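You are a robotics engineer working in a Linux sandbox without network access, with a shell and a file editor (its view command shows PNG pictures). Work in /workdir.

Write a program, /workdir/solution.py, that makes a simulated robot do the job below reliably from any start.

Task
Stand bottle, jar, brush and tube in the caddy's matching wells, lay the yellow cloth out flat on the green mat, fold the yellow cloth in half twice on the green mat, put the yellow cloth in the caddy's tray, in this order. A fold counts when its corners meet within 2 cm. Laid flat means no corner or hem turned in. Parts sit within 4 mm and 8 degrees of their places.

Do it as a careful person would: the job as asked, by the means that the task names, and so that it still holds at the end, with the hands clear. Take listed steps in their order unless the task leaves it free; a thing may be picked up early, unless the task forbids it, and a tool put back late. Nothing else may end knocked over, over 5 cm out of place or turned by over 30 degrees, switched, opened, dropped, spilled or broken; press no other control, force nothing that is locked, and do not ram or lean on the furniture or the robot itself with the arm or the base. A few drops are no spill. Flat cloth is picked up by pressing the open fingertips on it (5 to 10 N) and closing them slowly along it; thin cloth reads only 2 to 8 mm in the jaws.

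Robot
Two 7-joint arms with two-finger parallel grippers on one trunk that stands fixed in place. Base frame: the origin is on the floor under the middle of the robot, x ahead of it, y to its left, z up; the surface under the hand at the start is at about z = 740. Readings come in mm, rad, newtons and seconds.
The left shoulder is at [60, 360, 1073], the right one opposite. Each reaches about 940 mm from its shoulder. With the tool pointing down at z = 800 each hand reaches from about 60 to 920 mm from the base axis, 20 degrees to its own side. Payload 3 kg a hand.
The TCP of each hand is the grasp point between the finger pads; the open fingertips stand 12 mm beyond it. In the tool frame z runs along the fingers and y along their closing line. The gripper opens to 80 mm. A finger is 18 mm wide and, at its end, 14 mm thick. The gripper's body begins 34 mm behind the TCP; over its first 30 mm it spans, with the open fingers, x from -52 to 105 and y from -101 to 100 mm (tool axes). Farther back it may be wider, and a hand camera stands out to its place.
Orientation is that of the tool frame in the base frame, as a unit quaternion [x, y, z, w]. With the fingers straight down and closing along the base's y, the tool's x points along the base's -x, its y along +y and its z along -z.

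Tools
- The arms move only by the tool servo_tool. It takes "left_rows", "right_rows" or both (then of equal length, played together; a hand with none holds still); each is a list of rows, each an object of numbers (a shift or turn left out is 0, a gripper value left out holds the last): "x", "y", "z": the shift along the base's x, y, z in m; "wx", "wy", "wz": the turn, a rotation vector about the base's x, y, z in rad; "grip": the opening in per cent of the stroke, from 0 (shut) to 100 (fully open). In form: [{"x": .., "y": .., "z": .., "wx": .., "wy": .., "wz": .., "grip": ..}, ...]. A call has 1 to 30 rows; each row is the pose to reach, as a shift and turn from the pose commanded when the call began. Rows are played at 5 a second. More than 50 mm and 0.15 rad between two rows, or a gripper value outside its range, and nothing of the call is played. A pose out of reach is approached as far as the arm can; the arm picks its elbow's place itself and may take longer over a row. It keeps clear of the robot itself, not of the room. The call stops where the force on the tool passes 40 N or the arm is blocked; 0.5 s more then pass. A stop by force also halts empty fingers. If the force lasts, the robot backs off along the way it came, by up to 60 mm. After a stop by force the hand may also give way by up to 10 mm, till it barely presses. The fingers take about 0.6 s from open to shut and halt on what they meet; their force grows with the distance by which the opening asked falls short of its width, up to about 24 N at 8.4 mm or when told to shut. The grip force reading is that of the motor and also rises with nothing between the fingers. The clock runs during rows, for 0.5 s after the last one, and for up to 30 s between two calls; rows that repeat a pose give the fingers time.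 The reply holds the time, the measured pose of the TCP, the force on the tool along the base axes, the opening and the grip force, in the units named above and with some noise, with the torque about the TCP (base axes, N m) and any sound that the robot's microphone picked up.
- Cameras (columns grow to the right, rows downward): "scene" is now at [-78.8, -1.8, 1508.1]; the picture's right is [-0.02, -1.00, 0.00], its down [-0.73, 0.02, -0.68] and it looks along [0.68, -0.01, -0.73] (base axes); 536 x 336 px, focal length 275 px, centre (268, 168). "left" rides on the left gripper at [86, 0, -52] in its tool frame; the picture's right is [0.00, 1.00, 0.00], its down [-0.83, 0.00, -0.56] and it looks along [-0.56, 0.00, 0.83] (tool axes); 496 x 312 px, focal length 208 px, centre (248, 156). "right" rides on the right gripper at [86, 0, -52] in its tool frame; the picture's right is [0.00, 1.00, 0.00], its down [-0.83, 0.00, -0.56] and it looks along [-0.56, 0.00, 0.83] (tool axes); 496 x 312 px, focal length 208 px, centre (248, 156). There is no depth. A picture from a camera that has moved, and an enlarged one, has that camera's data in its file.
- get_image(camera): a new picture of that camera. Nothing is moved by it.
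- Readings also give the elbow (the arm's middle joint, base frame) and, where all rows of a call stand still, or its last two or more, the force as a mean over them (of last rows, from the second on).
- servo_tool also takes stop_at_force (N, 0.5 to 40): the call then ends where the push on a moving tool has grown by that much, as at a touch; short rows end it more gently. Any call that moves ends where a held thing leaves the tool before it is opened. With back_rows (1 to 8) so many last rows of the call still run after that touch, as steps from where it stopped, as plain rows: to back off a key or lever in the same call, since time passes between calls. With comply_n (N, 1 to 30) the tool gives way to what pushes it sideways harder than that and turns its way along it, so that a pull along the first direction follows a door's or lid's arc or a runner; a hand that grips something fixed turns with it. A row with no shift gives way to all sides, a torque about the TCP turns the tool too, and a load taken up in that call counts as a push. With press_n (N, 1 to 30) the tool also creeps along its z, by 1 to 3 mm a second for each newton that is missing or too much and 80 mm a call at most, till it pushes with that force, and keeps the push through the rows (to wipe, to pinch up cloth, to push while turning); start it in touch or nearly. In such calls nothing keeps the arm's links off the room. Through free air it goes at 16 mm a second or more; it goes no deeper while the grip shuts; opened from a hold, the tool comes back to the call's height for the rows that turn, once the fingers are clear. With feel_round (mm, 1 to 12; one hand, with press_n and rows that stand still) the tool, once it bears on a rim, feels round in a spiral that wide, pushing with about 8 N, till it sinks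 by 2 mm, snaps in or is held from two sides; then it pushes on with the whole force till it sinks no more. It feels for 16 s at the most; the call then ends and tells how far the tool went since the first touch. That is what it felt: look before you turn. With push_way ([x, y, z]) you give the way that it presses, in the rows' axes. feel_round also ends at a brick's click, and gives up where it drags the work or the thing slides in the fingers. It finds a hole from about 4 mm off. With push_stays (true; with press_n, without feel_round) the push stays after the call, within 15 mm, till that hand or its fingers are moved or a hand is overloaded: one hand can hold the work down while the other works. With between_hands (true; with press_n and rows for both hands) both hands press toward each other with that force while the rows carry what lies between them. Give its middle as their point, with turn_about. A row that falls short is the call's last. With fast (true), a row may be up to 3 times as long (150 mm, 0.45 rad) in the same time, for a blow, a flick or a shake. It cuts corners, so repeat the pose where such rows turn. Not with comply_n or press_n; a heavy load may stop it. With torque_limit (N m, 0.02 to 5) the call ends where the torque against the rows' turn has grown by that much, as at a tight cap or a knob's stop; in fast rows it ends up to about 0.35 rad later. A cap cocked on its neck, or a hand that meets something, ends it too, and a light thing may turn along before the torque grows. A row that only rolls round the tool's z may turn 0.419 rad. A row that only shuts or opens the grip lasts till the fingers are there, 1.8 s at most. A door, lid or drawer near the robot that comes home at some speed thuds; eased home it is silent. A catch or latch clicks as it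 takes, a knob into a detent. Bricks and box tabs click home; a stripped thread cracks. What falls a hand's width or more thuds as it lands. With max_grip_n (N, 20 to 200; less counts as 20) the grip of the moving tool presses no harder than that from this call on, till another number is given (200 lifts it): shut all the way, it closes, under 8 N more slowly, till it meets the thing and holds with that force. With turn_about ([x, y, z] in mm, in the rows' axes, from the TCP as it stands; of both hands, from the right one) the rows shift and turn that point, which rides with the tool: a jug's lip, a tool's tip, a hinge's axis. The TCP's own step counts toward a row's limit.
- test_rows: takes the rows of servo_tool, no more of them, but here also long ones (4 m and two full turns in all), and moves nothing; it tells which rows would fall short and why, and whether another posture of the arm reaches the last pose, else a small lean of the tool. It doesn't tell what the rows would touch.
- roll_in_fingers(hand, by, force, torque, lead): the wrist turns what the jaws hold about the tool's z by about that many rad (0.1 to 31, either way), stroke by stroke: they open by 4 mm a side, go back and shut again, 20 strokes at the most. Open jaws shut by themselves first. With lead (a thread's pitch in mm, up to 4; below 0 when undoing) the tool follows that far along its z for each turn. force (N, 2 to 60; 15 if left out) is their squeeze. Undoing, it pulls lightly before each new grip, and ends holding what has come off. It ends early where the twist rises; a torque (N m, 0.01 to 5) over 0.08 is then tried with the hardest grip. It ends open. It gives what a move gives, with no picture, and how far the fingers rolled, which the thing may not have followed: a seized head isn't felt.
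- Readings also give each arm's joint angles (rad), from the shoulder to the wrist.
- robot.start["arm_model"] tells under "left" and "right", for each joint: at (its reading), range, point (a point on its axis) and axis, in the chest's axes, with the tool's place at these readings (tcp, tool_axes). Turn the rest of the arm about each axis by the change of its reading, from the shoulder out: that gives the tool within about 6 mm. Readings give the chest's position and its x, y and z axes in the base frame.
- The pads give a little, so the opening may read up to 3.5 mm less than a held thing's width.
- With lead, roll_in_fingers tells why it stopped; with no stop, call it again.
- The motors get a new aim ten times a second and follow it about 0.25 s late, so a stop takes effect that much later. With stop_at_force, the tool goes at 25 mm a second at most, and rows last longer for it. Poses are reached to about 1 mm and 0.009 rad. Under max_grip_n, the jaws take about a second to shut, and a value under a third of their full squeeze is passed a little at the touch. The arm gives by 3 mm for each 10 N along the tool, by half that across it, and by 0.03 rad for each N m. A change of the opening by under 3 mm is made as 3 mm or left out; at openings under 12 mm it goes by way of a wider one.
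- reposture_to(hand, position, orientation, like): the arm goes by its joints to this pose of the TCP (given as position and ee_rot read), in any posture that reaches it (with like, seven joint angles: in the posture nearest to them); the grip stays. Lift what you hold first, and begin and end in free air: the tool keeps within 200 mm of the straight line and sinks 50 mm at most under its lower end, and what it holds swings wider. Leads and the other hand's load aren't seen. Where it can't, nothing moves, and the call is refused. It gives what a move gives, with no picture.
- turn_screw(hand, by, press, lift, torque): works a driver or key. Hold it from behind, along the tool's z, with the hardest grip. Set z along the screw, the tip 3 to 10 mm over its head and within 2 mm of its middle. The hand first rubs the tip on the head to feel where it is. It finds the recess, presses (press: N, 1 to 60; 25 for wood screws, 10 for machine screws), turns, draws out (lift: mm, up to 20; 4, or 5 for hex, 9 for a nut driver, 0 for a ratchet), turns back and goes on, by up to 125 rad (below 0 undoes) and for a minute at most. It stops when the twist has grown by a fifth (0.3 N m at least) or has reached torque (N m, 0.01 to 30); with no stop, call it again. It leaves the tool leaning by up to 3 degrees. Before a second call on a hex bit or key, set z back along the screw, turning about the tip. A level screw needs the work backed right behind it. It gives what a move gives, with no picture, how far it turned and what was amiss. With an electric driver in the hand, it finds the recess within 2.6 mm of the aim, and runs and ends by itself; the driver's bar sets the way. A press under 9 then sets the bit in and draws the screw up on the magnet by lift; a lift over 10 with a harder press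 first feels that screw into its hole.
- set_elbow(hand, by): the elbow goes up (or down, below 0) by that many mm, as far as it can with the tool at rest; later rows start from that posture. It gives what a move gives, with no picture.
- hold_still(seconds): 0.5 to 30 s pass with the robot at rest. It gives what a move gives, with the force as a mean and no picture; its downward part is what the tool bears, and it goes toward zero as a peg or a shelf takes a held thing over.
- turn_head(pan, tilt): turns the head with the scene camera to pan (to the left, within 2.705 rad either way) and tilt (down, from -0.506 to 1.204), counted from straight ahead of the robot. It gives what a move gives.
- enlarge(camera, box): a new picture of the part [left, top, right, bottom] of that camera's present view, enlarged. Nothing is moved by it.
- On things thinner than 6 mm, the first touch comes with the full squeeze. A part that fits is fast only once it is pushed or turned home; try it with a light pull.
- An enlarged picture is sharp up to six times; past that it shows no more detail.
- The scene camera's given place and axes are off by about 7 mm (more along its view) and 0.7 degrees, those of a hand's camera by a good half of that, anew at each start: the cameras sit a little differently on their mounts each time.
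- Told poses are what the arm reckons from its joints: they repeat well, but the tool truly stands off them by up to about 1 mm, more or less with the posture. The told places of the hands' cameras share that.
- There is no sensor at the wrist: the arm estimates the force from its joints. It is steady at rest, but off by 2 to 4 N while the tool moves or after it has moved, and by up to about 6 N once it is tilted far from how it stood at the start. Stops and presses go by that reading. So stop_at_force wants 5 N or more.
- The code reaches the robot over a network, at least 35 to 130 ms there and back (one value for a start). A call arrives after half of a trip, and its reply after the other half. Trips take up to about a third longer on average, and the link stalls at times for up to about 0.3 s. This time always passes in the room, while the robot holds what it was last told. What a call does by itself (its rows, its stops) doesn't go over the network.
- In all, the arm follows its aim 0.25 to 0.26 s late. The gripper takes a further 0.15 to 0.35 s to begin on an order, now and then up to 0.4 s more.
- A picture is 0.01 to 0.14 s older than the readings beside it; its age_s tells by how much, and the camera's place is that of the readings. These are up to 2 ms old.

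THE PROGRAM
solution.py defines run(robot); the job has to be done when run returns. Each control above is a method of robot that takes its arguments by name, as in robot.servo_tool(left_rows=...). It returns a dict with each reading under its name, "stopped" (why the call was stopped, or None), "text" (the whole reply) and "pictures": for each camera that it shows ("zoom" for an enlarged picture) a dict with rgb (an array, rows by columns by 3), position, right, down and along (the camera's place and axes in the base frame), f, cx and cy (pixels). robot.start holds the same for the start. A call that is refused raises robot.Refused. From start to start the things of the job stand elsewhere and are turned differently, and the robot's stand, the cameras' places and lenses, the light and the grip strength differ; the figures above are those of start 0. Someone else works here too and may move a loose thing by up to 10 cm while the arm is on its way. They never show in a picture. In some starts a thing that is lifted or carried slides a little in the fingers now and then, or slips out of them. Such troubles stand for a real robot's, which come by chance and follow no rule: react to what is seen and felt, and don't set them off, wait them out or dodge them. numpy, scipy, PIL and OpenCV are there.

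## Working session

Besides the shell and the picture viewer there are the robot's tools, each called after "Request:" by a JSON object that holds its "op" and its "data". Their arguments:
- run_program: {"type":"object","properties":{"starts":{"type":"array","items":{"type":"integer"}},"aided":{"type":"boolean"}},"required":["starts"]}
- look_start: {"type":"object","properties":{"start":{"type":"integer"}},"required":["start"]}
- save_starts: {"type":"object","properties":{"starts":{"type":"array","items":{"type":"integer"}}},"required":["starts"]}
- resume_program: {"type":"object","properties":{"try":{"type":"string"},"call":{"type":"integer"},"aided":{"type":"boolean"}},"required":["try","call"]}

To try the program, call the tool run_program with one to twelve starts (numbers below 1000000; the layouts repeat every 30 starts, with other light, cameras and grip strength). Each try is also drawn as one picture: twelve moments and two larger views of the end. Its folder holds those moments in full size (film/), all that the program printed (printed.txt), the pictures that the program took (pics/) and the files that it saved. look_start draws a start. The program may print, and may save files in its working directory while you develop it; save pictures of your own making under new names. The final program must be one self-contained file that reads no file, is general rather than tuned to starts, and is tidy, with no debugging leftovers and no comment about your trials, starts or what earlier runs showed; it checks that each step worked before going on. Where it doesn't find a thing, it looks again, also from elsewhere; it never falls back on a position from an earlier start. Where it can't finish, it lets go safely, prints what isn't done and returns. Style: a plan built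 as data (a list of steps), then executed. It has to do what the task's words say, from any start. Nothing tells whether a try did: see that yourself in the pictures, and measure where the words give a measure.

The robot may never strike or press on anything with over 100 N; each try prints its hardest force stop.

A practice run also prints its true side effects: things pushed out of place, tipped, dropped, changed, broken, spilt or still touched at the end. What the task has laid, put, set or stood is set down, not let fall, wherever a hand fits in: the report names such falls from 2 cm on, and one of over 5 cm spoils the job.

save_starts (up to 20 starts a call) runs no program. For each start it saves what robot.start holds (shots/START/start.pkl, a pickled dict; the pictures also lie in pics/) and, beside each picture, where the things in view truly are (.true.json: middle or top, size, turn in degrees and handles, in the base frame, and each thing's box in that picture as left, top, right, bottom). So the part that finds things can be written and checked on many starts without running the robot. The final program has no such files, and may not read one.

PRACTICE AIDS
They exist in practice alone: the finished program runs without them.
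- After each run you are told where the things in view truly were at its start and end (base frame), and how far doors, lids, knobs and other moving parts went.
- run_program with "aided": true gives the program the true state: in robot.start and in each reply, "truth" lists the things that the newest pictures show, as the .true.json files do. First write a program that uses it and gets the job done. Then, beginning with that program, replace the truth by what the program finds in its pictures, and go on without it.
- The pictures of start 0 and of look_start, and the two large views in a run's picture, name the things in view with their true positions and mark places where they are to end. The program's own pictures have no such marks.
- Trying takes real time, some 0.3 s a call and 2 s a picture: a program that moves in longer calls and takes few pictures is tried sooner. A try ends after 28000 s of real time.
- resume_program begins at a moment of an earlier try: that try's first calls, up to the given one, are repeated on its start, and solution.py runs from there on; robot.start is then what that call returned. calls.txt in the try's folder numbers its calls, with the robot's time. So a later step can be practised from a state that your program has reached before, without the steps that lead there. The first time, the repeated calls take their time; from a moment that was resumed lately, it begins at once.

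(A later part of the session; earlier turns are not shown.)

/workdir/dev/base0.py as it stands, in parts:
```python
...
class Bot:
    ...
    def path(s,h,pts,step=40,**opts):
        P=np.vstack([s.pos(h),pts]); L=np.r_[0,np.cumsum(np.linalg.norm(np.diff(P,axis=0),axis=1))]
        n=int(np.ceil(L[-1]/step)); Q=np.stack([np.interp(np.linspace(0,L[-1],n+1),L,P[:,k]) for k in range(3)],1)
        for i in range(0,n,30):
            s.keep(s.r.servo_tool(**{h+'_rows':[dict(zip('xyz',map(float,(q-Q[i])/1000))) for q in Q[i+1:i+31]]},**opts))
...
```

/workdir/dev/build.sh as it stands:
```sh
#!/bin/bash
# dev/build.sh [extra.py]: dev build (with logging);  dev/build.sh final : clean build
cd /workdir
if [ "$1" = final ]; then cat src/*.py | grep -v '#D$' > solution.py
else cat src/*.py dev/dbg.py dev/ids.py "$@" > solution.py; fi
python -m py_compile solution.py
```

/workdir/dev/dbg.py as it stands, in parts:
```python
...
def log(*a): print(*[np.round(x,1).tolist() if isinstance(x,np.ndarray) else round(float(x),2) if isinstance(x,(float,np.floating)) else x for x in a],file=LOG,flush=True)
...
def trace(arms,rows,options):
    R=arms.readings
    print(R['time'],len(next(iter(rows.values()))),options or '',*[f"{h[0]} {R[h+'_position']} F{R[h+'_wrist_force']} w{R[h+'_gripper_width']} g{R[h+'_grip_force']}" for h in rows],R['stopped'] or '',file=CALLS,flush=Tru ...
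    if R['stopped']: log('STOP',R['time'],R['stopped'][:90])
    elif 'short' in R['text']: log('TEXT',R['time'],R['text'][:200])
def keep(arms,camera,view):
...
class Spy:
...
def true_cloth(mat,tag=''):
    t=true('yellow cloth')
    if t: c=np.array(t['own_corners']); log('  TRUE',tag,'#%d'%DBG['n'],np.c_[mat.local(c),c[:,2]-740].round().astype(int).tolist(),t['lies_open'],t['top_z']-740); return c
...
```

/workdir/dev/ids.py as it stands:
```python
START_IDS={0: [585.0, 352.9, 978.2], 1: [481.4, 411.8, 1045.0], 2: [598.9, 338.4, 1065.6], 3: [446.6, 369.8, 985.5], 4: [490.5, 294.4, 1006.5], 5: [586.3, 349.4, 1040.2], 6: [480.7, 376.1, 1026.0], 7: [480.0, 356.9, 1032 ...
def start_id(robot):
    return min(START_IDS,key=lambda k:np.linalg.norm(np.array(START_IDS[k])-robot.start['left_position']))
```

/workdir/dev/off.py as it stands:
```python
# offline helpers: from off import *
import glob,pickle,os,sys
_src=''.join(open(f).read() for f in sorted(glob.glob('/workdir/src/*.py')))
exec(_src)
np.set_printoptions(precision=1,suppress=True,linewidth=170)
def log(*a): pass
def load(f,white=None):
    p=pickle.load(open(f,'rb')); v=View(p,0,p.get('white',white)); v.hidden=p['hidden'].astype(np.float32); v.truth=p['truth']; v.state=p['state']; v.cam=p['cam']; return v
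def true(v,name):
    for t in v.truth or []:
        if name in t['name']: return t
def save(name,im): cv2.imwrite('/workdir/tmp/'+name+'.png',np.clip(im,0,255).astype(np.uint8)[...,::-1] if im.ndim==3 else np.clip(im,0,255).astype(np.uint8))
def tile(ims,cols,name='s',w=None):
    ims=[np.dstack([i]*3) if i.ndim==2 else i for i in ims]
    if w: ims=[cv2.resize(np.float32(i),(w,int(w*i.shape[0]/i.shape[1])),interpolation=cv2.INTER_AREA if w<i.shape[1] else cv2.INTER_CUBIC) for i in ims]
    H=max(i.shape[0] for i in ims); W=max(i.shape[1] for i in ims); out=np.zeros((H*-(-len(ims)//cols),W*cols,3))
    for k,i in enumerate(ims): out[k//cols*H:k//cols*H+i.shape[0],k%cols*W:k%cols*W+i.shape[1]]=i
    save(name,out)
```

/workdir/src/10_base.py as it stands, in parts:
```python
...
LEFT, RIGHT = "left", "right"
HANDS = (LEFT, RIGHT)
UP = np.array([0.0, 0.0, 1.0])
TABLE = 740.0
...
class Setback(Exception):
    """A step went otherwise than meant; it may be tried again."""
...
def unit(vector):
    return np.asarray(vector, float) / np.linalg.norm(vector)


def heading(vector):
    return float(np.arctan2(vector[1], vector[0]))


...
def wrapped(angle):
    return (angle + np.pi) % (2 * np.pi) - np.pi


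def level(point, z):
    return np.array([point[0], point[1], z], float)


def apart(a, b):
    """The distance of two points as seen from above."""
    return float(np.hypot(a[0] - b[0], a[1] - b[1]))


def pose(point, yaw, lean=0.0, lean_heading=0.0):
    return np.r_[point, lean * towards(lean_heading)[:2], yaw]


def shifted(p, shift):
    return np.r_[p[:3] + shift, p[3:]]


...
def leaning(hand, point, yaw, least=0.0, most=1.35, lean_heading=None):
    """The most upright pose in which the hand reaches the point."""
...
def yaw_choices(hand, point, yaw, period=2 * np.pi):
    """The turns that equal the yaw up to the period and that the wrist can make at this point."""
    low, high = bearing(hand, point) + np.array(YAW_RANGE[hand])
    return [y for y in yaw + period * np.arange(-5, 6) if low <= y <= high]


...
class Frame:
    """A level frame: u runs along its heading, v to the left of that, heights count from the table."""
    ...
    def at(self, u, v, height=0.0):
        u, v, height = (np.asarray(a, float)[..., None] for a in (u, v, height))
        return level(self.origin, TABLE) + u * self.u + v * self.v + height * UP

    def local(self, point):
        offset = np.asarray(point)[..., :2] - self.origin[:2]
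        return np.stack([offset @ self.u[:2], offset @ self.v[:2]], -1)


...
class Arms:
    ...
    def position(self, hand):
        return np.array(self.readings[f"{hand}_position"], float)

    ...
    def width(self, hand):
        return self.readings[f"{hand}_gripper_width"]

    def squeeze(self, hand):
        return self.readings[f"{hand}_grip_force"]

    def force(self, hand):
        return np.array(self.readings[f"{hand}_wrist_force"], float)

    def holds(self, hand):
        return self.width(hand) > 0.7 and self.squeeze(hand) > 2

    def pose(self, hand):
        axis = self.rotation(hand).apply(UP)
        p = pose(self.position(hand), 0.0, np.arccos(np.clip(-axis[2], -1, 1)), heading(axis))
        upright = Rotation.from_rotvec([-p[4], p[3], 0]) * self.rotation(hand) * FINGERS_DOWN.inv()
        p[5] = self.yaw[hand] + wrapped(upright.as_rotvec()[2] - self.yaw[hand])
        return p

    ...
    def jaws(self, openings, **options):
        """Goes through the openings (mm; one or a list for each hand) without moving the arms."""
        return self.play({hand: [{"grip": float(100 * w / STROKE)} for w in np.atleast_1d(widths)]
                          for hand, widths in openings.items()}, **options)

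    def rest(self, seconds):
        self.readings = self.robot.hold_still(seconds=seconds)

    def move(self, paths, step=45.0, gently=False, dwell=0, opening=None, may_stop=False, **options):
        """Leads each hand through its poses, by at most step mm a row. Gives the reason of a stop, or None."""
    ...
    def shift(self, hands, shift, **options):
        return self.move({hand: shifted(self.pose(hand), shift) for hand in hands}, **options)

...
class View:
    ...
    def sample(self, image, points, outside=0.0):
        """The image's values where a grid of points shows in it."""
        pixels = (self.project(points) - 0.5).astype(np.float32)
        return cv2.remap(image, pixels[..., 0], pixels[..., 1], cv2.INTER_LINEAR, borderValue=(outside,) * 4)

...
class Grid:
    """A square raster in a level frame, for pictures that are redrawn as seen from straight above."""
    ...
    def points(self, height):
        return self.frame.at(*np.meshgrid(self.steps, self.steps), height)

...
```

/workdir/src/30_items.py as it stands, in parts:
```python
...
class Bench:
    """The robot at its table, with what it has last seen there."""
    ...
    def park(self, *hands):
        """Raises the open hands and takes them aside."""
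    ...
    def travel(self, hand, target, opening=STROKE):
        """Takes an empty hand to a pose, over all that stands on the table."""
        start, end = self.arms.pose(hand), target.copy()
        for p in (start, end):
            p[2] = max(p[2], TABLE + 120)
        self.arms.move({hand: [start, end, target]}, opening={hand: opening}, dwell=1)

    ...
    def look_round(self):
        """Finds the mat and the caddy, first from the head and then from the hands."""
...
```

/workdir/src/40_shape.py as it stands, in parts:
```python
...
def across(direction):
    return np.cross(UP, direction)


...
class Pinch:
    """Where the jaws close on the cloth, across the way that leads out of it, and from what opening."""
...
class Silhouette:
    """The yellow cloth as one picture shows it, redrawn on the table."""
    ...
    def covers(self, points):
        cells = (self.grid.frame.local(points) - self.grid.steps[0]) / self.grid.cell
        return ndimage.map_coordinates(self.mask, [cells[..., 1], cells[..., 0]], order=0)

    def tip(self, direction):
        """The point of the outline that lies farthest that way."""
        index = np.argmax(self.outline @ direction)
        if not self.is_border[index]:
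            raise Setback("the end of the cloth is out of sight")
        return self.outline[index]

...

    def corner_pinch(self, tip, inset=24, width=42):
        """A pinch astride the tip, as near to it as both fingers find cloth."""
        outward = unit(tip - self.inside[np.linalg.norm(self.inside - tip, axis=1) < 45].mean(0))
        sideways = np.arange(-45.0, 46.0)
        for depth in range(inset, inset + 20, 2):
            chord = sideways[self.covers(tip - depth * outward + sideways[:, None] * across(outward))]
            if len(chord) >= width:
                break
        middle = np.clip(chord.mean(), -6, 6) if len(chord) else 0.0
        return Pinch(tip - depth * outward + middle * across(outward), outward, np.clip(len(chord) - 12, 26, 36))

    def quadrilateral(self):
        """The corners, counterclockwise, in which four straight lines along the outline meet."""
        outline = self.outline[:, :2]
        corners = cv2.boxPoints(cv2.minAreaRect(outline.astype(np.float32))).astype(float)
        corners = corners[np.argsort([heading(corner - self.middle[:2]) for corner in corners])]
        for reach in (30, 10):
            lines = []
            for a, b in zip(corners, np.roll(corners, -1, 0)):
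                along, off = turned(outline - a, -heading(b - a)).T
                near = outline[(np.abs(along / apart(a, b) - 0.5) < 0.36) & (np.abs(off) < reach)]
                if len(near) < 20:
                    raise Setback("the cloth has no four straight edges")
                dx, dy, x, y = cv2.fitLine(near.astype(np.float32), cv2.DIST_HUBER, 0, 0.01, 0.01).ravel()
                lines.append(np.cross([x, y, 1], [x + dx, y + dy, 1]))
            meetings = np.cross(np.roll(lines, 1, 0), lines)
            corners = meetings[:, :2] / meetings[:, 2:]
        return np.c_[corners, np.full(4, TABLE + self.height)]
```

View /workdir/tmp/s.png

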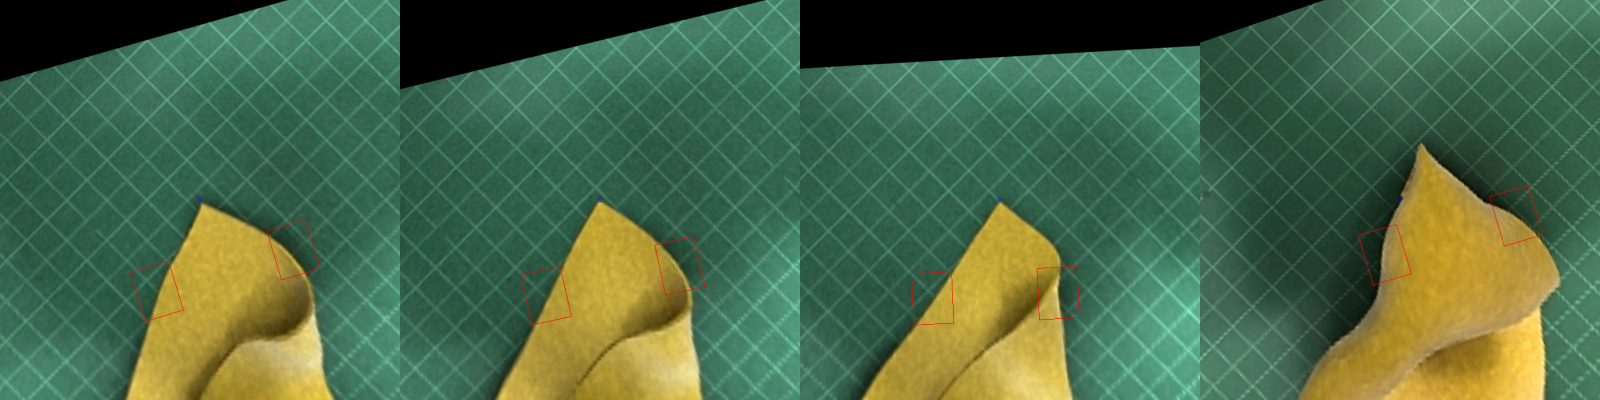

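```bash
cd /workdir && python - <<'E'
s=open('src/40_shape.py').read()
a=s.index('    def corner_pinch'); b=s.index('    def quadrilateral')
s=s[:a]+'''    def corner_pinch(self, tip, opening, overlap):
        """A pinch astride the tip, as near to it as each finger finds so much cloth to stand on."""
        outward = unit(tip - self.inside[np.linalg.norm(self.inside - tip, axis=1) < 55].mean(0))
        sideways = np.arange(-45.0, 46.0)
        for depth in np.arange(20, opening / 2 + overlap + 16):
            chord = sideways[self.covers(tip - depth * outward + sideways[:, None] * across(outward))]
            if len(chord) >= opening + 2 * overlap:
                break
        middle = np.clip(chord.mean(), -8, 8) if len(chord) else 0.0
        return Pinch(tip - depth * outward + middle * across(outward), outward, opening)

'''+s[b:]
open('src/40_shape.py','w').write(s)
E
cat > dev/x_lib.py <<'E'
AHEAD=np.array([1.,0,0]); LEFTWARD=np.array([0,1.,0])
class Hands:
    def __init__(s,b,V={}): s.b=b; s.arms=b.arms; s.cam=b.cameras; s.held={}; s.V=V; s.m=b.mat
    def look(s,hand,near,tag='',**k):
        v=s.cam.look(hand); true_cloth(s.b.mat,tag); return Silhouette(v,near,**k)
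    def peek(s,tag): s.cam.look('scene'); return true_cloth(s.m,tag)
    def survey(s,tag=''):
        m=s.b.mat; s.b.travel(RIGHT,pose(m.at(-120,-150,340),m.angle+np.pi/2)); return s.look(RIGHT,m.origin,tag)
    def pinch(s,hand,p,yaw):
        a=s.arms; F=s.V.get('F',8)
        a.move({hand:[leaning(hand,level(p.point,TABLE+z),yaw) for z in (45,18)]},step=20,opening={hand:p.opening})
        a.jaws({hand:[p.opening]*5},press_n=F)
        z=a.position(hand)[2]; f=a.force(hand)[2]; t=a.readings['time']
        if s.V.get('close','slow')=='slow': a.jaws({hand:[*np.linspace(p.opening,13,5)[1:],0,0]},press_n=F,max_grip_n=20)
        elif s.V['close']=='rows': a.jaws({hand:[*np.linspace(p.opening,13,7)[1:],0,0]},press_n=F,max_grip_n=190)
        else: a.jaws({hand:[0,0]},press_n=F,max_grip_n=20)
        w,g=a.width(hand),a.squeeze(hand); t=a.readings['time']-t
        a.shift([hand],12*UP,step=6)
        a.jaws({hand:[0,0]},max_grip_n=200)
        log(' pinch',hand,a.readings['time'],s.b.mat.local(p.point),p.opening,'z',z,'F',f,'t',t,'w',w,g,'->',a.width(hand),a.squeeze(hand),'OK' if a.holds(hand) else 'MISS')
        s.held[hand]=p
        return a.holds(hand)
    def carry(s,ways,yaws={},**k):
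        return s.arms.move({h:[leaning(h,p,y) for p,y in zip(w,np.broadcast_to(yaws.get(h,s.arms.yaw[h]),len(w)))] for h,w in ways.items()},**{'gently':True,**k})
    def stretch(s,most):
        a=s.arms; d=unit(a.position(RIGHT)-a.position(LEFT)); now=apart(a.position(RIGHT),a.position(LEFT))
        stop=a.move({RIGHT:shifted(a.pose(RIGHT),(most-now)*d)},step=5,stop_at_force=6,may_stop=True)
        span=apart(a.position(RIGHT),a.position(LEFT))
        log(' stretch',a.readings['time'],span,stop and stop[30:60],a.force(LEFT),a.force(RIGHT),a.width(LEFT),a.width(RIGHT))
        if not all(a.holds(h) for h in HANDS): raise Setback('slipped')
        return span
    def take_tip(s,hand,near,direction,yaw0,op=40,ov=10,far=True):
        for k in range(4):
            if far or k:
                s.b.travel(hand,leaning(hand,level(near,TABLE+130),yaw0))
                sil=s.look(hand,near,'tip',half=170 if k==0 else 90); p=sil.corner_pinch(sil.tip(direction),op,ov)
            else: p=Pinch(near-30*direction,direction,op)
            yaw=min(yaw_choices(hand,p.point,heading(p.outward),np.pi),key=lambda y:abs(y-yaw0))
            s.b.travel(hand,leaning(hand,level(p.point,TABLE+70),yaw))
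            sil=s.look(hand,p.point,'tip2',half=90,cell=.5); p=sil.corner_pinch(sil.tip(p.outward),op+6*k,ov+3*k)
            yaw=min(yaw_choices(hand,p.point,heading(p.outward),np.pi),key=lambda y:abs(y-yaw))
            if s.pinch(hand,p,yaw): return yaw
            near=p.point
        raise Setback('no tip')
    def drop(s):
        a=s.arms; hs=[h for h in HANDS if a.holds(h)]
        if hs:
            for h in hs: s.carry({h:[level(a.position(h),TABLE+70)]})
        a.jaws({h:60 for h in HANDS}); s.b.park(*HANDS)
    def unpinch(s,hands,extra=4):
        a=s.arms
        a.jaws({h:[0]*5 for h in hands},press_n=7)
        a.jaws({h:np.linspace(13,s.held[h].opening+extra,6) for h in hands},press_n=7)
        a.shift(hands,50*UP,step=20)
    def rough(s,P,yaw):
        a=s.arms; m=s.m; X,Y=AHEAD,LEFTWARD; V=s.V
        for k in range(3):
            s.b.travel(RIGHT,leaning(RIGHT,level(P.point,TABLE+70),yaw),P.opening)
            if s.pinch(RIGHT,P,yaw): break
            P.point=P.point-6*P.outward; P.opening+=6
        yr=V.get('hang',np.pi/2)
        top=m.at(-265,135,420)
        s.carry({RIGHT:[level(P.point,TABLE+300),level(P.point,TABLE+420),top]},{RIGHT:[yaw,yaw,yr]}); a.rest(1)
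        s.peek('hang')
        s.carry({RIGHT:[top-60*Y-100*UP,top-260*Y-200*UP,top-380*Y-270*UP]},step=35)
        yl=s.take_tip(LEFT,top-130*Y,Y,-np.pi/2)
        yl=yl+wrapped(heading(Y)-heading(s.held[LEFT].outward)); yr=np.pi/2
        E0=m.at(-276,-136)
        s.carry({LEFT:[a.position(LEFT)+150*UP,E0+170*Y+290*UP],RIGHT:[a.position(RIGHT)+60*UP,E0-90*Y+290*UP]},{LEFT:[a.yaw[LEFT],yl],RIGHT:[a.yaw[RIGHT],yr]})
        span=s.stretch(430)-10
        l,r=E0+170*Y,E0-(span-170)*Y
        s.peek('curtain')
        xh=[(0,270),(40,200),(170,150),(290,50)]
        s.carry({LEFT:[l+x*X+h*UP for x,h in xh],RIGHT:[r+x*X+h*UP for x,h in xh[:-1]+[(290,22)]]},step=35)
        a.jaws({RIGHT:60})
        s.take_tip(RIGHT,E0+90*X,-X,0)
    def lay(s,tag='laid'):
        a=s.arms; m=s.m
        yl=a.yaw[LEFT]+wrapped(heading(-m.u-m.v)-s.outward(LEFT)); yr=a.yaw[RIGHT]+wrapped(heading(m.u-m.v)-s.outward(RIGHT))
        u0=-272
        s.carry({LEFT:[a.position(LEFT)+120*UP,m.at(u0,60,340)],RIGHT:[a.position(RIGHT)+120*UP+20*AHEAD,m.at(u0+200,60,340)]},{LEFT:[a.yaw[LEFT],yl],RIGHT:[a.yaw[RIGHT],yr]})
        span=s.stretch(320)-s.V.get('slack',8)
        way=lambda vz:{LEFT:[m.at(u0,v,z) for v,z in vz],RIGHT:[m.at(u0+span,v,z) for v,z in vz]}
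        s.carry(way([(150,310)]),step=25); a.rest(2.5)
        s.peek('hang2')
        s.carry(way([(150,295),(-110,45),(-145,20)]),step=25)
        s.peek(tag)
        s.unpinch(HANDS)
        s.b.park(LEFT); sil=s.survey('flat')
        return sil
    def outward(s,hand):
        o=heading(s.held[hand].outward); return s.arms.yaw[hand]+np.pi*np.round(wrapped(o-s.yaw0[hand])/np.pi)
    def spread_away(s):
        """both hold adjacent corners: lay toward +x partly, take trailing corners"""
        a=s.arms; m=s.m; X,Y=AHEAD,LEFTWARD
        l=m.at(-262,5)
        s.carry({LEFT:[a.position(LEFT)+120*UP,l+340*UP],RIGHT:[a.position(RIGHT)+120*UP+20*X,l-200*Y+340*UP]},{LEFT:[a.yaw[LEFT],-np.pi/4],RIGHT:[a.yaw[RIGHT],np.pi/2]})
        span=s.stretch(320)-8; a.rest(1.5); s.peek('hang3')
        xh=[(0,295),(60,230),(180,130),(185,40)]
        s.carry({LEFT:[l+x*X+h*UP for x,h in xh],RIGHT:[l-span*Y+x*X+h*UP for x,h in xh]},step=30)
        a.jaws({h:60 for h in HANDS}); a.shift(HANDS,100*UP)
        s.take_tip(RIGHT,l-span*Y+30*X,unit(-X-Y),np.pi/4,*s.V.get('clean',(36,10)))
        s.take_tip(LEFT,l+30*X,unit(-X+Y),-np.pi/4,*s.V.get('clean',(36,10)))
_p=Hands.pinch
def _pinch(s,hand,p,yaw):
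    if not hasattr(s,'yaw0'): s.yaw0={}
    s.yaw0[hand]=yaw; return _p(s,hand,p,yaw)
Hands.pinch=_pinch
E
cat > dev/x_unfold.py <<'E'
def run(robot):
    sid=start_id(robot); robot=Spy(robot); b=Bench(robot); b.look_round()
    V={0:{},9:{'hang':0,'close':'rows'},1:{'close':'once'},8:{'P':(-60,-70),'close':'rows','F':10},10:{'P':(-60,-70),'close':'once','F':10},11:{'hang':0,'F':10},12:{'P':(-30,-68),'close':'rows'},14:{'P':(-30,-68),'hang':0,'close':'once'}}.get(sid,{})
    log(V); b.park(LEFT); H=Hands(b,V); m=b.mat
    try:
        H.rough(Pinch(m.at(*V.get('P',(-38,-73))),-m.v,40),m.angle)
        sil=H.lay(); log(sil.area)
        q=sil.quadrilateral(); log(m.local(q))
        H.take_tip(RIGHT,q[np.argmax(q@(m.u-m.v))],unit(m.u-m.v),np.pi/2,far=False)
        H.take_tip(LEFT,q[np.argmax(q@(-m.u-m.v))],unit(-m.u-m.v),0,far=False)
        H.spread_away()
        sil=H.lay('laid2'); log(sil.area,m.local(sil.quadrilateral()))
    except Setback as e: log('SETBACK',b.arms.readings['time'],e); print(str(e)[:60]); H.peek('end')
E
dev/build.sh dev/x_lib.py dev/x_unfold.py
```

```text
(no output)
```

Request:
{"op": "run_program", "data": {"starts": [0,9,1,8,10,11,12,14], "aided": true}}

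```text
start 0: the program ran to its end; ended at 99 s after 56 calls; force stops 0; side effects: none; picture: runs/018_start0/film.png
truly, at the start (base frame, mm): alcohol bottle middle [477.0, 152.0, 788.0], turned -45.0 degrees; flux jar middle [481.0, 7.0, 765.0], turned -45.0 degrees; dusting brush middle [407.0, 74.0, 783.0], turned -45.0 degrees; swab tube middle [548.0, 81.0, 778.0], turned -45.0 degrees; yellow cloth middle [819.0, -204.0, 758.0], its own corners [[892.0, -138.0, 741.0], [866.0, -225.0, 741.0], [788.0, -258.0, 744.0], [729.0, -131.0, 741.0]], 21% lying open; caddy's tray top [481.0, 78.0, 744.0], turned -45.0 degrees; cleaning caddy middle [506.0, 103.0, 751.0], turned -45.0 degrees
truly, at the end (base frame, mm): alcohol bottle middle [477.0, 152.0, 788.0], turned -45.0 degrees; flux jar middle [481.0, 7.0, 765.0], turned -45.0 degrees; dusting brush middle [407.0, 74.0, 783.0], turned -45.0 degrees; swab tube middle [548.0, 81.0, 778.0], turned -45.0 degrees; yellow cloth middle [690.0, -101.0, 742.0], its own corners [[488.0, -116.0, 743.0], [680.0, 97.0, 741.0], [898.0, -97.0, 744.0], [702.0, -291.0, 742.0]], 94% lying open; green mat top [827.0, -191.0, 740.0], turned -45.0 degrees; caddy's tray top [481.0, 78.0, 744.0], turned -45.0 degrees; cleaning caddy middle [506.0, 103.0, 751.0], turned -45.0 degrees
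an arm fell short of its aim

start 9: the program ran to its end; ended at 81 s after 46 calls; force stops 0; side effects: bench cloth is still touched; picture: runs/018_start9/film.png
truly, at the start (base frame, mm): alcohol bottle middle [477.0, 152.0, 788.0], turned -45.0 degrees; flux jar middle [481.0, 7.0, 765.0], turned -45.0 degrees; dusting brush middle [407.0, 74.0, 783.0], turned -45.0 degrees; swab tube middle [548.0, 81.0, 778.0], turned -45.0 degrees; yellow cloth middle [819.0, -204.0, 758.0], its own corners [[892.0, -138.0, 741.0], [866.0, -225.0, 741.0], [788.0, -258.0, 744.0], [729.0, -131.0, 741.0]], 21% lying open; green mat top [827.0, -191.0, 740.0], turned -45.0 degrees; caddy's tray top [481.0, 78.0, 744.0], turned -45.0 degrees; cleaning caddy middle [506.0, 103.0, 751.0], turned -45.0 degrees
truly, at the end (base frame, mm): alcohol bottle middle [477.0, 152.0, 788.0], turned -45.0 degrees; flux jar middle [481.0, 7.0, 765.0], turned -45.0 degrees; dusting brush middle [407.0, 74.0, 783.0], turned -45.0 degrees; swab tube middle [548.0, 81.0, 778.0], turned -45.0 degrees; yellow cloth middle [787.0, -91.0, 749.0], its own corners [[816.0, 101.0, 778.0], [627.0, -74.0, 754.0], [869.0, -192.0, 746.0], [724.0, -94.0, 742.0]], 49% lying open; caddy's tray top [481.0, 78.0, 744.0], turned -45.0 degrees; cleaning caddy middle [506.0, 103.0, 751.0], turned -45.0 degrees
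an arm fell short of its aim

start 1: the program ran to its end; ended at 55 s after 33 calls; force stops 0; side effects: bench cloth is still touched; picture: runs/018_start1/film.png
truly, at the start (base frame, mm): alcohol bottle middle [477.0, 223.0, 788.0], turned -45.0 degrees; flux jar middle [481.0, 78.0, 765.0], turned -45.0 degrees; dusting brush middle [407.0, 145.0, 783.0], turned -45.0 degrees; swab tube middle [548.0, 152.0, 778.0], turned -45.0 degrees; yellow cloth middle [819.0, -133.0, 758.0], its own corners [[892.0, -68.0, 741.0], [866.0, -154.0, 741.0], [788.0, -187.0, 744.0], [729.0, -60.0, 741.0]], 21% lying open; green mat top [827.0, -120.0, 740.0], turned -45.0 degrees; caddy's tray top [481.0, 148.0, 744.0], turned -45.0 degrees; cleaning caddy middle [506.0, 173.0, 751.0], turned -45.0 degrees
truly, at the end (base frame, mm): alcohol bottle middle [477.0, 223.0, 788.0], turned -45.0 degrees; flux jar middle [481.0, 78.0, 765.0], turned -45.0 degrees; dusting brush middle [407.0, 145.0, 783.0], turned -45.0 degrees; swab tube middle [548.0, 152.0, 778.0], turned -45.0 degrees; yellow cloth middle [528.0, -179.0, 855.0], its own corners [[543.0, -50.0, 741.0], [555.0, -231.0, 749.0], [583.0, -169.0, 1021.0], [574.0, -204.0, 814.0]], 14% lying open; green mat top [827.0, -120.0, 740.0], turned -45.0 degrees; caddy's tray top [481.0, 148.0, 744.0], turned -45.0 degrees; cleaning caddy middle [506.0, 173.0, 751.0], turned -45.0 degrees
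slipped

start 8: the program ran to its end; ended at 67 s after 39 calls; force stops 0; side effects: bench cloth is still touched; picture: runs/018_start8/film.png
truly, at the start (base frame, mm): alcohol bottle middle [442.0, 258.0, 788.0], turned -45.0 degrees; flux jar middle [445.0, 113.0, 765.0], turned -45.0 degrees; dusting brush middle [371.0, 180.0, 783.0], turned -45.0 degrees; swab tube middle [513.0, 187.0, 778.0], turned -45.0 degrees; yellow cloth middle [784.0, -98.0, 758.0], its own corners [[857.0, -32.0, 741.0], [831.0, -119.0, 741.0], [752.0, -152.0, 744.0], [694.0, -24.0, 741.0]], 21% lying open; green mat top [792.0, -85.0, 740.0], turned -45.0 degrees; caddy's tray top [445.0, 184.0, 744.0], turned -45.0 degrees; cleaning caddy middle [470.0, 209.0, 751.0], turned -45.0 degrees
truly, at the end (base frame, mm): alcohol bottle middle [442.0, 258.0, 788.0], turned -45.0 degrees; flux jar middle [445.0, 113.0, 765.0], turned -45.0 degrees; dusting brush middle [371.0, 180.0, 783.0], turned -45.0 degrees; swab tube middle [513.0, 187.0, 778.0], turned -45.0 degrees; yellow cloth middle [760.0, 18.0, 750.0], its own corners [[780.0, 213.0, 782.0], [617.0, 28.0, 750.0], [764.0, -67.0, 742.0], [693.0, -23.0, 743.0]], 41% lying open; green mat top [792.0, -85.0, 740.0], turned -45.0 degrees; caddy's tray top [445.0, 184.0, 744.0], turned -45.0 degrees; cleaning caddy middle [470.0, 209.0, 751.0], turned -45.0 degrees
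an arm fell short of its aim

start 10: the program ran to its end; ended at 66 s after 39 calls; force stops 0; side effects: bench cloth is still touched; picture: runs/018_start10/film.png
truly, at the start (base frame, mm): alcohol bottle middle [477.0, 152.0, 788.0], turned -45.0 degrees; flux jar middle [481.0, 7.0, 765.0], turned -45.0 degrees; dusting brush middle [407.0, 74.0, 783.0], turned -45.0 degrees; swab tube middle [548.0, 81.0, 778.0], turned -45.0 degrees; yellow cloth middle [819.0, -204.0, 758.0], its own corners [[892.0, -138.0, 741.0], [866.0, -225.0, 741.0], [788.0, -258.0, 744.0], [729.0, -131.0, 741.0]], 21% lying open; green mat top [827.0, -191.0, 740.0], turned -45.0 degrees; caddy's tray top [481.0, 78.0, 744.0], turned -45.0 degrees; cleaning caddy middle [506.0, 103.0, 751.0], turned -45.0 degrees
truly, at the end (base frame, mm): alcohol bottle middle [477.0, 152.0, 788.0], turned -45.0 degrees; flux jar middle [481.0, 7.0, 765.0], turned -45.0 degrees; dusting brush middle [407.0, 74.0, 783.0], turned -45.0 degrees; swab tube middle [548.0, 81.0, 778.0], turned -45.0 degrees; yellow cloth middle [800.0, -78.0, 752.0], its own corners [[816.0, 108.0, 779.0], [727.0, 11.0, 741.0], [749.0, -156.0, 741.0], [728.0, -126.0, 742.0]], 33% lying open; green mat top [827.0, -191.0, 740.0], turned -45.0 degrees; caddy's tray top [481.0, 78.0, 744.0], turned -45.0 degrees; cleaning caddy middle [506.0, 103.0, 751.0], turned -45.0 degrees
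an arm fell short of its aim

start 11: the program ran to its end; ended at 77 s after 45 calls; force stops 0; side effects: bench cloth is still touched; picture: runs/018_start11/film.png
truly, at the start (base frame, mm): alcohol bottle middle [477.0, 152.0, 788.0], turned -45.0 degrees; flux jar middle [481.0, 7.0, 765.0], turned -45.0 degrees; dusting brush middle [407.0, 74.0, 783.0], turned -45.0 degrees; swab tube middle [548.0, 81.0, 778.0], turned -45.0 degrees; yellow cloth middle [819.0, -204.0, 758.0], its own corners [[892.0, -138.0, 741.0], [866.0, -225.0, 741.0], [788.0, -258.0, 744.0], [729.0, -131.0, 741.0]], 21% lying open; caddy's tray top [481.0, 78.0, 744.0], turned -45.0 degrees; cleaning caddy middle [506.0, 103.0, 751.0], turned -45.0 degrees
truly, at the end (base frame, mm): alcohol bottle middle [477.0, 152.0, 788.0], turned -45.0 degrees; flux jar middle [481.0, 7.0, 765.0], turned -45.0 degrees; dusting brush middle [407.0, 74.0, 783.0], turned -45.0 degrees; swab tube middle [548.0, 81.0, 778.0], turned -45.0 degrees; yellow cloth middle [726.0, -202.0, 777.0], its own corners [[803.0, -69.0, 744.0], [820.0, -118.0, 741.0], [777.0, -317.0, 879.0], [650.0, -276.0, 741.0]], 33% lying open; green mat top [827.0, -191.0, 740.0], turned -45.0 degrees; caddy's tray top [481.0, 78.0, 744.0], turned -45.0 degrees; cleaning caddy middle [506.0, 103.0, 751.0], turned -45.0 degrees
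an arm fell short of its aim

start 12: the program ran to its end; ended at 106 s after 65 calls; force stops 0; side effects: none; picture: runs/018_start12/film.png
truly, at the start (base frame, mm): alcohol bottle middle [477.0, 152.0, 788.0], turned -45.0 degrees; flux jar middle [481.0, 7.0, 765.0], turned -45.0 degrees; dusting brush middle [407.0, 74.0, 783.0], turned -45.0 degrees; swab tube middle [548.0, 81.0, 778.0], turned -45.0 degrees; yellow cloth middle [819.0, -204.0, 758.0], its own corners [[892.0, -138.0, 741.0], [866.0, -225.0, 741.0], [788.0, -258.0, 744.0], [729.0, -131.0, 741.0]], 21% lying open; green mat top [827.0, -191.0, 740.0], turned -45.0 degrees; caddy's tray top [481.0, 78.0, 744.0], turned -45.0 degrees; cleaning caddy middle [506.0, 103.0, 751.0], turned -45.0 degrees
truly, at the end (base frame, mm): alcohol bottle middle [477.0, 152.0, 788.0], turned -45.0 degrees; flux jar middle [481.0, 7.0, 765.0], turned -45.0 degrees; dusting brush middle [407.0, 74.0, 783.0], turned -45.0 degrees; swab tube middle [548.0, 81.0, 778.0], turned -45.0 degrees; yellow cloth middle [701.0, -109.0, 743.0], its own corners [[499.0, -90.0, 746.0], [723.0, 86.0, 741.0], [906.0, -137.0, 744.0], [676.0, -302.0, 741.0]], 94% lying open; green mat top [827.0, -191.0, 740.0], turned -45.0 degrees; caddy's tray top [481.0, 78.0, 744.0], turned -45.0 degrees; cleaning caddy middle [506.0, 103.0, 751.0], turned -45.0 degrees
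an arm fell short of its aim

start 14: the program ran to its end; ended at 97 s after 56 calls; force stops 0; side effects: none; picture: runs/018_start14/film.png
truly, at the start (base frame, mm): alcohol bottle middle [477.0, 152.0, 788.0], turned -45.0 degrees; flux jar middle [481.0, 7.0, 765.0], turned -45.0 degrees; dusting brush middle [407.0, 74.0, 783.0], turned -45.0 degrees; swab tube middle [548.0, 81.0, 778.0], turned -45.0 degrees; yellow cloth middle [819.0, -204.0, 758.0], its own corners [[892.0, -138.0, 741.0], [866.0, -225.0, 741.0], [788.0, -258.0, 744.0], [729.0, -131.0, 741.0]], 21% lying open; green mat top [827.0, -191.0, 740.0], turned -45.0 degrees; caddy's tray top [481.0, 78.0, 744.0], turned -45.0 degrees; cleaning caddy middle [506.0, 103.0, 751.0], turned -45.0 degrees
truly, at the end (base frame, mm): alcohol bottle middle [477.0, 152.0, 788.0], turned -45.0 degrees; flux jar middle [481.0, 7.0, 765.0], turned -45.0 degrees; dusting brush middle [407.0, 74.0, 783.0], turned -45.0 degrees; swab tube middle [548.0, 81.0, 778.0], turned -45.0 degrees; yellow cloth middle [687.0, -153.0, 747.0], its own corners [[492.0, -87.0, 741.0], [650.0, -261.0, 746.0], [830.0, -94.0, 741.0], [687.0, -280.0, 741.0]], 49% lying open; green mat top [827.0, -191.0, 740.0], turned -45.0 degrees; caddy's tray top [481.0, 78.0, 744.0], turned -45.0 degrees; cleaning caddy middle [506.0, 103.0, 751.0], turned -45.0 degrees
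an arm fell short of its aim
```

```bash
cd /workdir && sed -i "s/elif 'short' in R\['text'\]: log('TEXT',R\['time'\],R\['text'\]\[:200\])/elif 'short' in R['text']: log('TEXT',R['time'],[l for l in R['text'].splitlines() if 'short' in l][0][:250])/" dev/dbg.py; for s in 0 12 14 9 1 8 10 11; do echo == $s; grep -E "pinch|stretch|SETB|curtain|hang2|laid|flat|^\{" runs/018_start$s/log.txt | sed 's/\.0\b//g' | cut -c1-150; tail -1 runs/018_start$s/trace.txt | cut -c1-120; done; tail -3 runs/018_start9/calls.txt | cut -c1-400
```

```text
== 0
{}
 pinch right 25.2 [-38, -73] 40 z 757.4 F 6.8 t 2.2 w 11 20.1 -> 10.8 19.9 OK
 pinch left 51.8 [-178.9, -10.6] 40 z 754.7 F 8.8 t 3.1 w 2.4 24 -> 2.4 24.3 OK
 stretch 59.4 343.3 : the force on the tool change [0.8, -2.6, -1.1] [-1.7, 2.8, -0.5] 2.4 10
  TRUE curtain #9 [[-425, 10, 279], [-357, -86, 260], [-203, -262, 308], [-249, -159, 127]] 0.23 308
 pinch right 76.5 [-144.2, -27.1] 40 z 754.1 F 8.4 t 2.4 w 2 24.3 -> 2 24.2 OK
 stretch 83.4 235.12 : the force on the tool change [3.9, -3.5, -2.2] [-4, 0.1, -1.4] 2.4 2
  TRUE hang2 #12 [[-298, 118, 296], [-282, 154, 64], [-1, 166, 66], [-23, 147, 278]] 0.15 315
  TRUE laid #13 [[-300, -174, 10], [-307, 95, 1], [-14, 111, 3], [-24, -162, 2]] 0.88 21
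SETBACK 99.1 an arm fell short of its aim
99.1 14  l [534.3, -98.7, 865.0] F[1.8, -2.4, -1.3] w79.6 g0.0 
== 12
{'P': (-30, -68), 'close': 'rows'}
 pinch right 23.8 [-30, -68] 40 z 757.3 F 8 t 3.2 w 2.1 34.5 -> 2.1 35.1 OK
 pinch left 48.4 [-179.7, -8.4] 40 z 754 F 8.6 t 3 w 2.1 34.9 -> 2.1 34.9 OK
 stretch 56 345 : the force on the tool change [-0.6, -3.5, -0.1] [2, 4, -1] 2.1 2.1
  TRUE curtain #9 [[-416, -1, 289], [-309, -67, 246], [-167, -223, 301], [-231, -172, 152]] 0.22 305
 pinch right 73.4 [-107.8, -1.7] 40 z 753.7 F 7.8 t 2.6 w 0 27.3 -> 0 27.1 MISS
 pinch right 83.5 [-106.5, 12.4] 46 z 753.9 F 7 t 2.7 w 2.1 35.1 -> 2.1 35.8 OK
 stretch 89.9 227.97  the force on the tool changed [3.1, -1.2, 0.6] [-0.4, 1.2, 0.1] 2.1 2.1
  TRUE hang2 #14 [[-291, 128, 307], [-278, 165, 47], [1, 147, 59], [-21, 128, 291]] 0.13 308
  TRUE laid #15 [[-290, -168, 17], [-271, 119, 1], [20, 90, 3], [-22, -175, 7]] 0.87 20
SETBACK 105.6 an arm fell short of its aim
105.6 14  l [530.7, -99.3, 852.2] F[-0.5, -0.7, -0.5] w79.6 g0.0 
== 14
{'P': (-30, -68), 'hang': 0, 'close': 'once'}
 pinch right 23.6 [-30, -68] 40 z 757.6 F 6.9 t 2 w 11.1 19.1 -> 10.9 17.9 OK
 pinch left 45.9 [-198.6, 12.9] 40 z 754 F 8.7 t 2.2 w 2.5 26.1 -> 2.5 25.9 OK
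 stretch 54.5 341.4 : the force on the tool change [0.5, -2.3, -0.6] [-0.4, 1.3, 1.2] 2.5 2.3
  TRUE curtain #9 [[-426, -6, 284], [-267, -139, 141], [-180, -206, 286], [-254, -176, 138]] 0.18 293
 pinch right 72.4 [-125.6, -17.4] 40 z 754.5 F 6.4 t 2.4 w 2.1 26.2 -> 2.1 25.9 OK
 stretch 78.9 232.71  the force on the tool changed [1.3, -2.4, -1.1] [-1.3, 2, -0.4] 2.5 1.9
  TRUE hang2 #12 [[-285, 122, 305], [-56, 156, 283], [-35, 212, 107], [-42, 160, 273]] 0.17 316
  TRUE laid #13 [[-284, -173, 15], [-68, -157, 3], [-61, 74, 4], [-30, -137, 1]] 0.4 30
SETBACK 96.7 an arm fell short of its aim
96.7 14  l [526.9, -98.5, 857.5] F[-1.0, -0.1, -1.0] w79.8 g0.2 
== 9
{'hang': 0, 'close': 'rows'}
 pinch right 25.3 [-38, -73] 40 z 757.2 F 7.2 t 3.5 w 2.1 41.1 -> 2.1 41.1 OK
 pinch left 52.8 [-211.3, 1.7] 40 z 754.4 F 8.2 t 7.8 w 2.9 4.9 -> 2.9 5.8 OK
 stretch 61.1 332.5 : the force on the tool change [0.9, -4.6, 0.5] [-0.1, 3.5, 1] 2.9 2.1
  TRUE curtain #9 [[-421, -9, 282], [-271, -146, 87], [-156, -216, 274], [-255, -162, 186]] 0.14 301
 pinch right 79.7 [-196.6, -42.7] 40 z 753.9 F 6.9 t 3.9 w 0 32.2 -> 0 31.3 MISS
SETBACK 80.7 an arm fell short of its aim
80.7 4  r [658.4, -85.6, 830.1] F[-0.1, -0.1, 0.7] w79.8 g0.1 
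== 1
{'close': 'once'}
 pinch right 23.8 [-38, -73] 40 z 758.1 F 7.8 t 2.4 w 2.2 22.7 -> 2 22.2 OK
 pinch left 47.6 [-182.4, -60.4] 40 z 754.8 F 8.6 t 2 w 10.8 16.4 -> 10.6 16 OK
 stretch 54.5 330.6 : the force on the tool change [1, 0.9, -1.7] [0.5, 1.4, -0.1] 4 1.8
SETBACK 54.5 slipped
54.5 30 {'stop_at_force': 6} r [539.7, -186.6, 1029.6] F[0.5, 1.4, -0.1] w1.8 g22.0 stopped in row 17 (right hand): the 
== 8
{'P': (-60, -70), 'close': 'rows', 'F': 10}
 pinch right 24.8 [-60, -70] 40 z 755.7 F 9.5 t 3.2 w 1.9 43.7 -> 1.9 43.3 OK
 pinch left 50.5 [-162.5, -30.2] 40 z 753.9 F 10.2 t 3.7 w 1.9 44 -> 1.9 43.8 OK
 stretch 57.3 317.4 : the force on the tool change [-0.7, -5.2, -0.4] [-0.3, 4.4, 0] 1.7 1.9
  TRUE curtain #9 [[-421, -9, 283], [-271, -141, 86], [-183, -211, 225], [-235, -187, 169]] 0.15 298
SETBACK 67.1 an arm fell short of its aim
67.1 4  r [631.1, 28.5, 853.3] F[-1.2, 0.0, 0.6] w79.6 g0.0 
== 10
{'P': (-60, -70), 'close': 'once', 'F': 10}
 pinch right 25.1 [-60, -70] 40 z 755.7 F 9.3 t 2.7 w 2.6 35.8 -> 1.9 36.1 OK
 pinch left 49.9 [-167.9, -59.5] 40 z 753.7 F 10.7 t 2.6 w 2.6 18.8 -> 2.6 18.1 OK
 stretch 56.1 309.3 : the force on the tool change [2.6, -4.4, 0.2] [0.1, 4.4, -0.8] 2.6 1.9
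  TRUE curtain #9 [[-424, -5, 283], [-288, -63, 126], [-239, -183, 297], [-234, -177, 165]] 0.18 303
SETBACK 65.6 an arm fell short of its aim
65.6 5  r [636.5, -86.0, 869.0] F[-0.5, 0.1, -0.6] w79.9 g0.1 
== 11
{'hang': 0, 'F': 10}
 pinch right 27 [-38, -73] 40 z 757.2 F 8.7 t 3.4 w 2.1 21.6 -> 2.1 34.8 OK
 pinch left 55.8 [-151.8, 32] 40 z 757.3 F 9 t 8.3 w 0 2.9 -> 0 2.8 MISS
 pinch left 71.8 [-122.2, 36.6] 46 z 763.9 F 9.8 t 7.8 w 0 0 -> 0 0.1 MISS
SETBACK 76.8 an arm fell short of its aim
76.8 5  l [784.2, -97.5, 771.0] F[-0.5, 0.5, 21.6] w51.0 g0.0 
44 79.7 s servo_tool
45 80.7 s servo_tool
46 80.8 s get_image
```

```bash
cd /workdir && cat > dev/vs.py <<'E'
# dev/vs.py RUN cols width tag[:ortho half] start...   -> tiles of the views with this tag in log
import sys,re; sys.path.insert(0,'/workdir/dev')
from off import *
run,cols,w,tag=sys.argv[1],int(sys.argv[2]),int(sys.argv[3]),sys.argv[4]
tag,*o=tag.split(':'); ims=[]
dirs=[f'/workdir/runs/{run}_start{s}' for s in sys.argv[5:]] or sorted(glob.glob(f'/workdir/runs/{run}_*'),key=lambda d:int(re.findall(r'start(\d+)',d)[0]))
for d in dirs:
    L=open(d+'/log.txt').read(); mm=re.findall(r'^mat \[([-\d.]+), ([-\d.]+)',L,re.M); mo=np.array(mm[-1],float) if mm else np.array([827,-191.])
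    for t,n in re.findall(r'TRUE (%s) #(\d+)'%tag,L):
        v=load(d+'/views/%03d.pkl'%int(n)); im=v.rgb
        if o:
            c=Frame(mo,-np.pi/4).at(*map(float,o[1:3])) if len(o)>1 else np.array(true(v,'yellow cloth')['centre'])
            im=v.sample(v.rgb,Grid(Frame(c,-np.pi/4),float(o[0]),2*float(o[0])/w).points(2))[::-1]*1.25
        im=np.ascontiguousarray(np.clip(im,0,255).astype(np.uint8)); cv2.putText(im,f"{d.split('start')[1]} {t} {n}",(4,16),0,.55,(255,0,255),2); ims.append(im)
tile(ims,cols,w=w); print(len(ims))
E
python dev/vs.py 018 3 500 flat:190
```

```text
Traceback (most recent call last):
  File "/workdir/dev/vs.py", line 15, in <module>
    tile(ims,cols,w=w); print(len(ims))
    ~~~~^^^^^^^^^^^^^^
  File "/workdir/dev/off.py", line 16, in tile
    H=max(i.shape[0] for i in ims); W=max(i.shape[1] for i in ims); out=np.zeros((H*-(-len(ims)//cols),W*cols,3))
ValueError: max() iterable argument is empty
```

View /workdir/tmp/s.png

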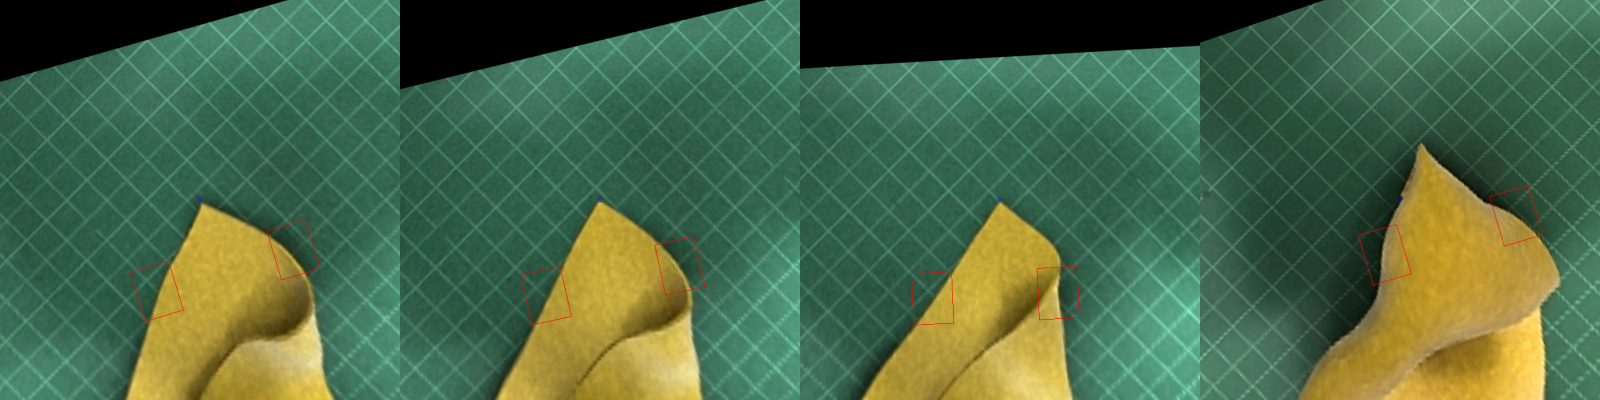

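```bash
cd /workdir && ls runs/018_start0/film; python - <<'E'
import sys; sys.path.insert(0,'dev')
from off import *
ims=[]
for s in (0,12,9,10):
    im=cv2.imread(f'runs/018_start{s}/film.png')[...,::-1]; ims.append(im[600:])
tile(ims,1,w=1100)
E
```

```text
00_0s.png
01_9s.png
02_21s.png
03_32s.png
04_41s.png
05_52s.png
06_59s.png
07_75s.png
08_88s.png
09_89s.png
10_99s.png
11_99s.png
```

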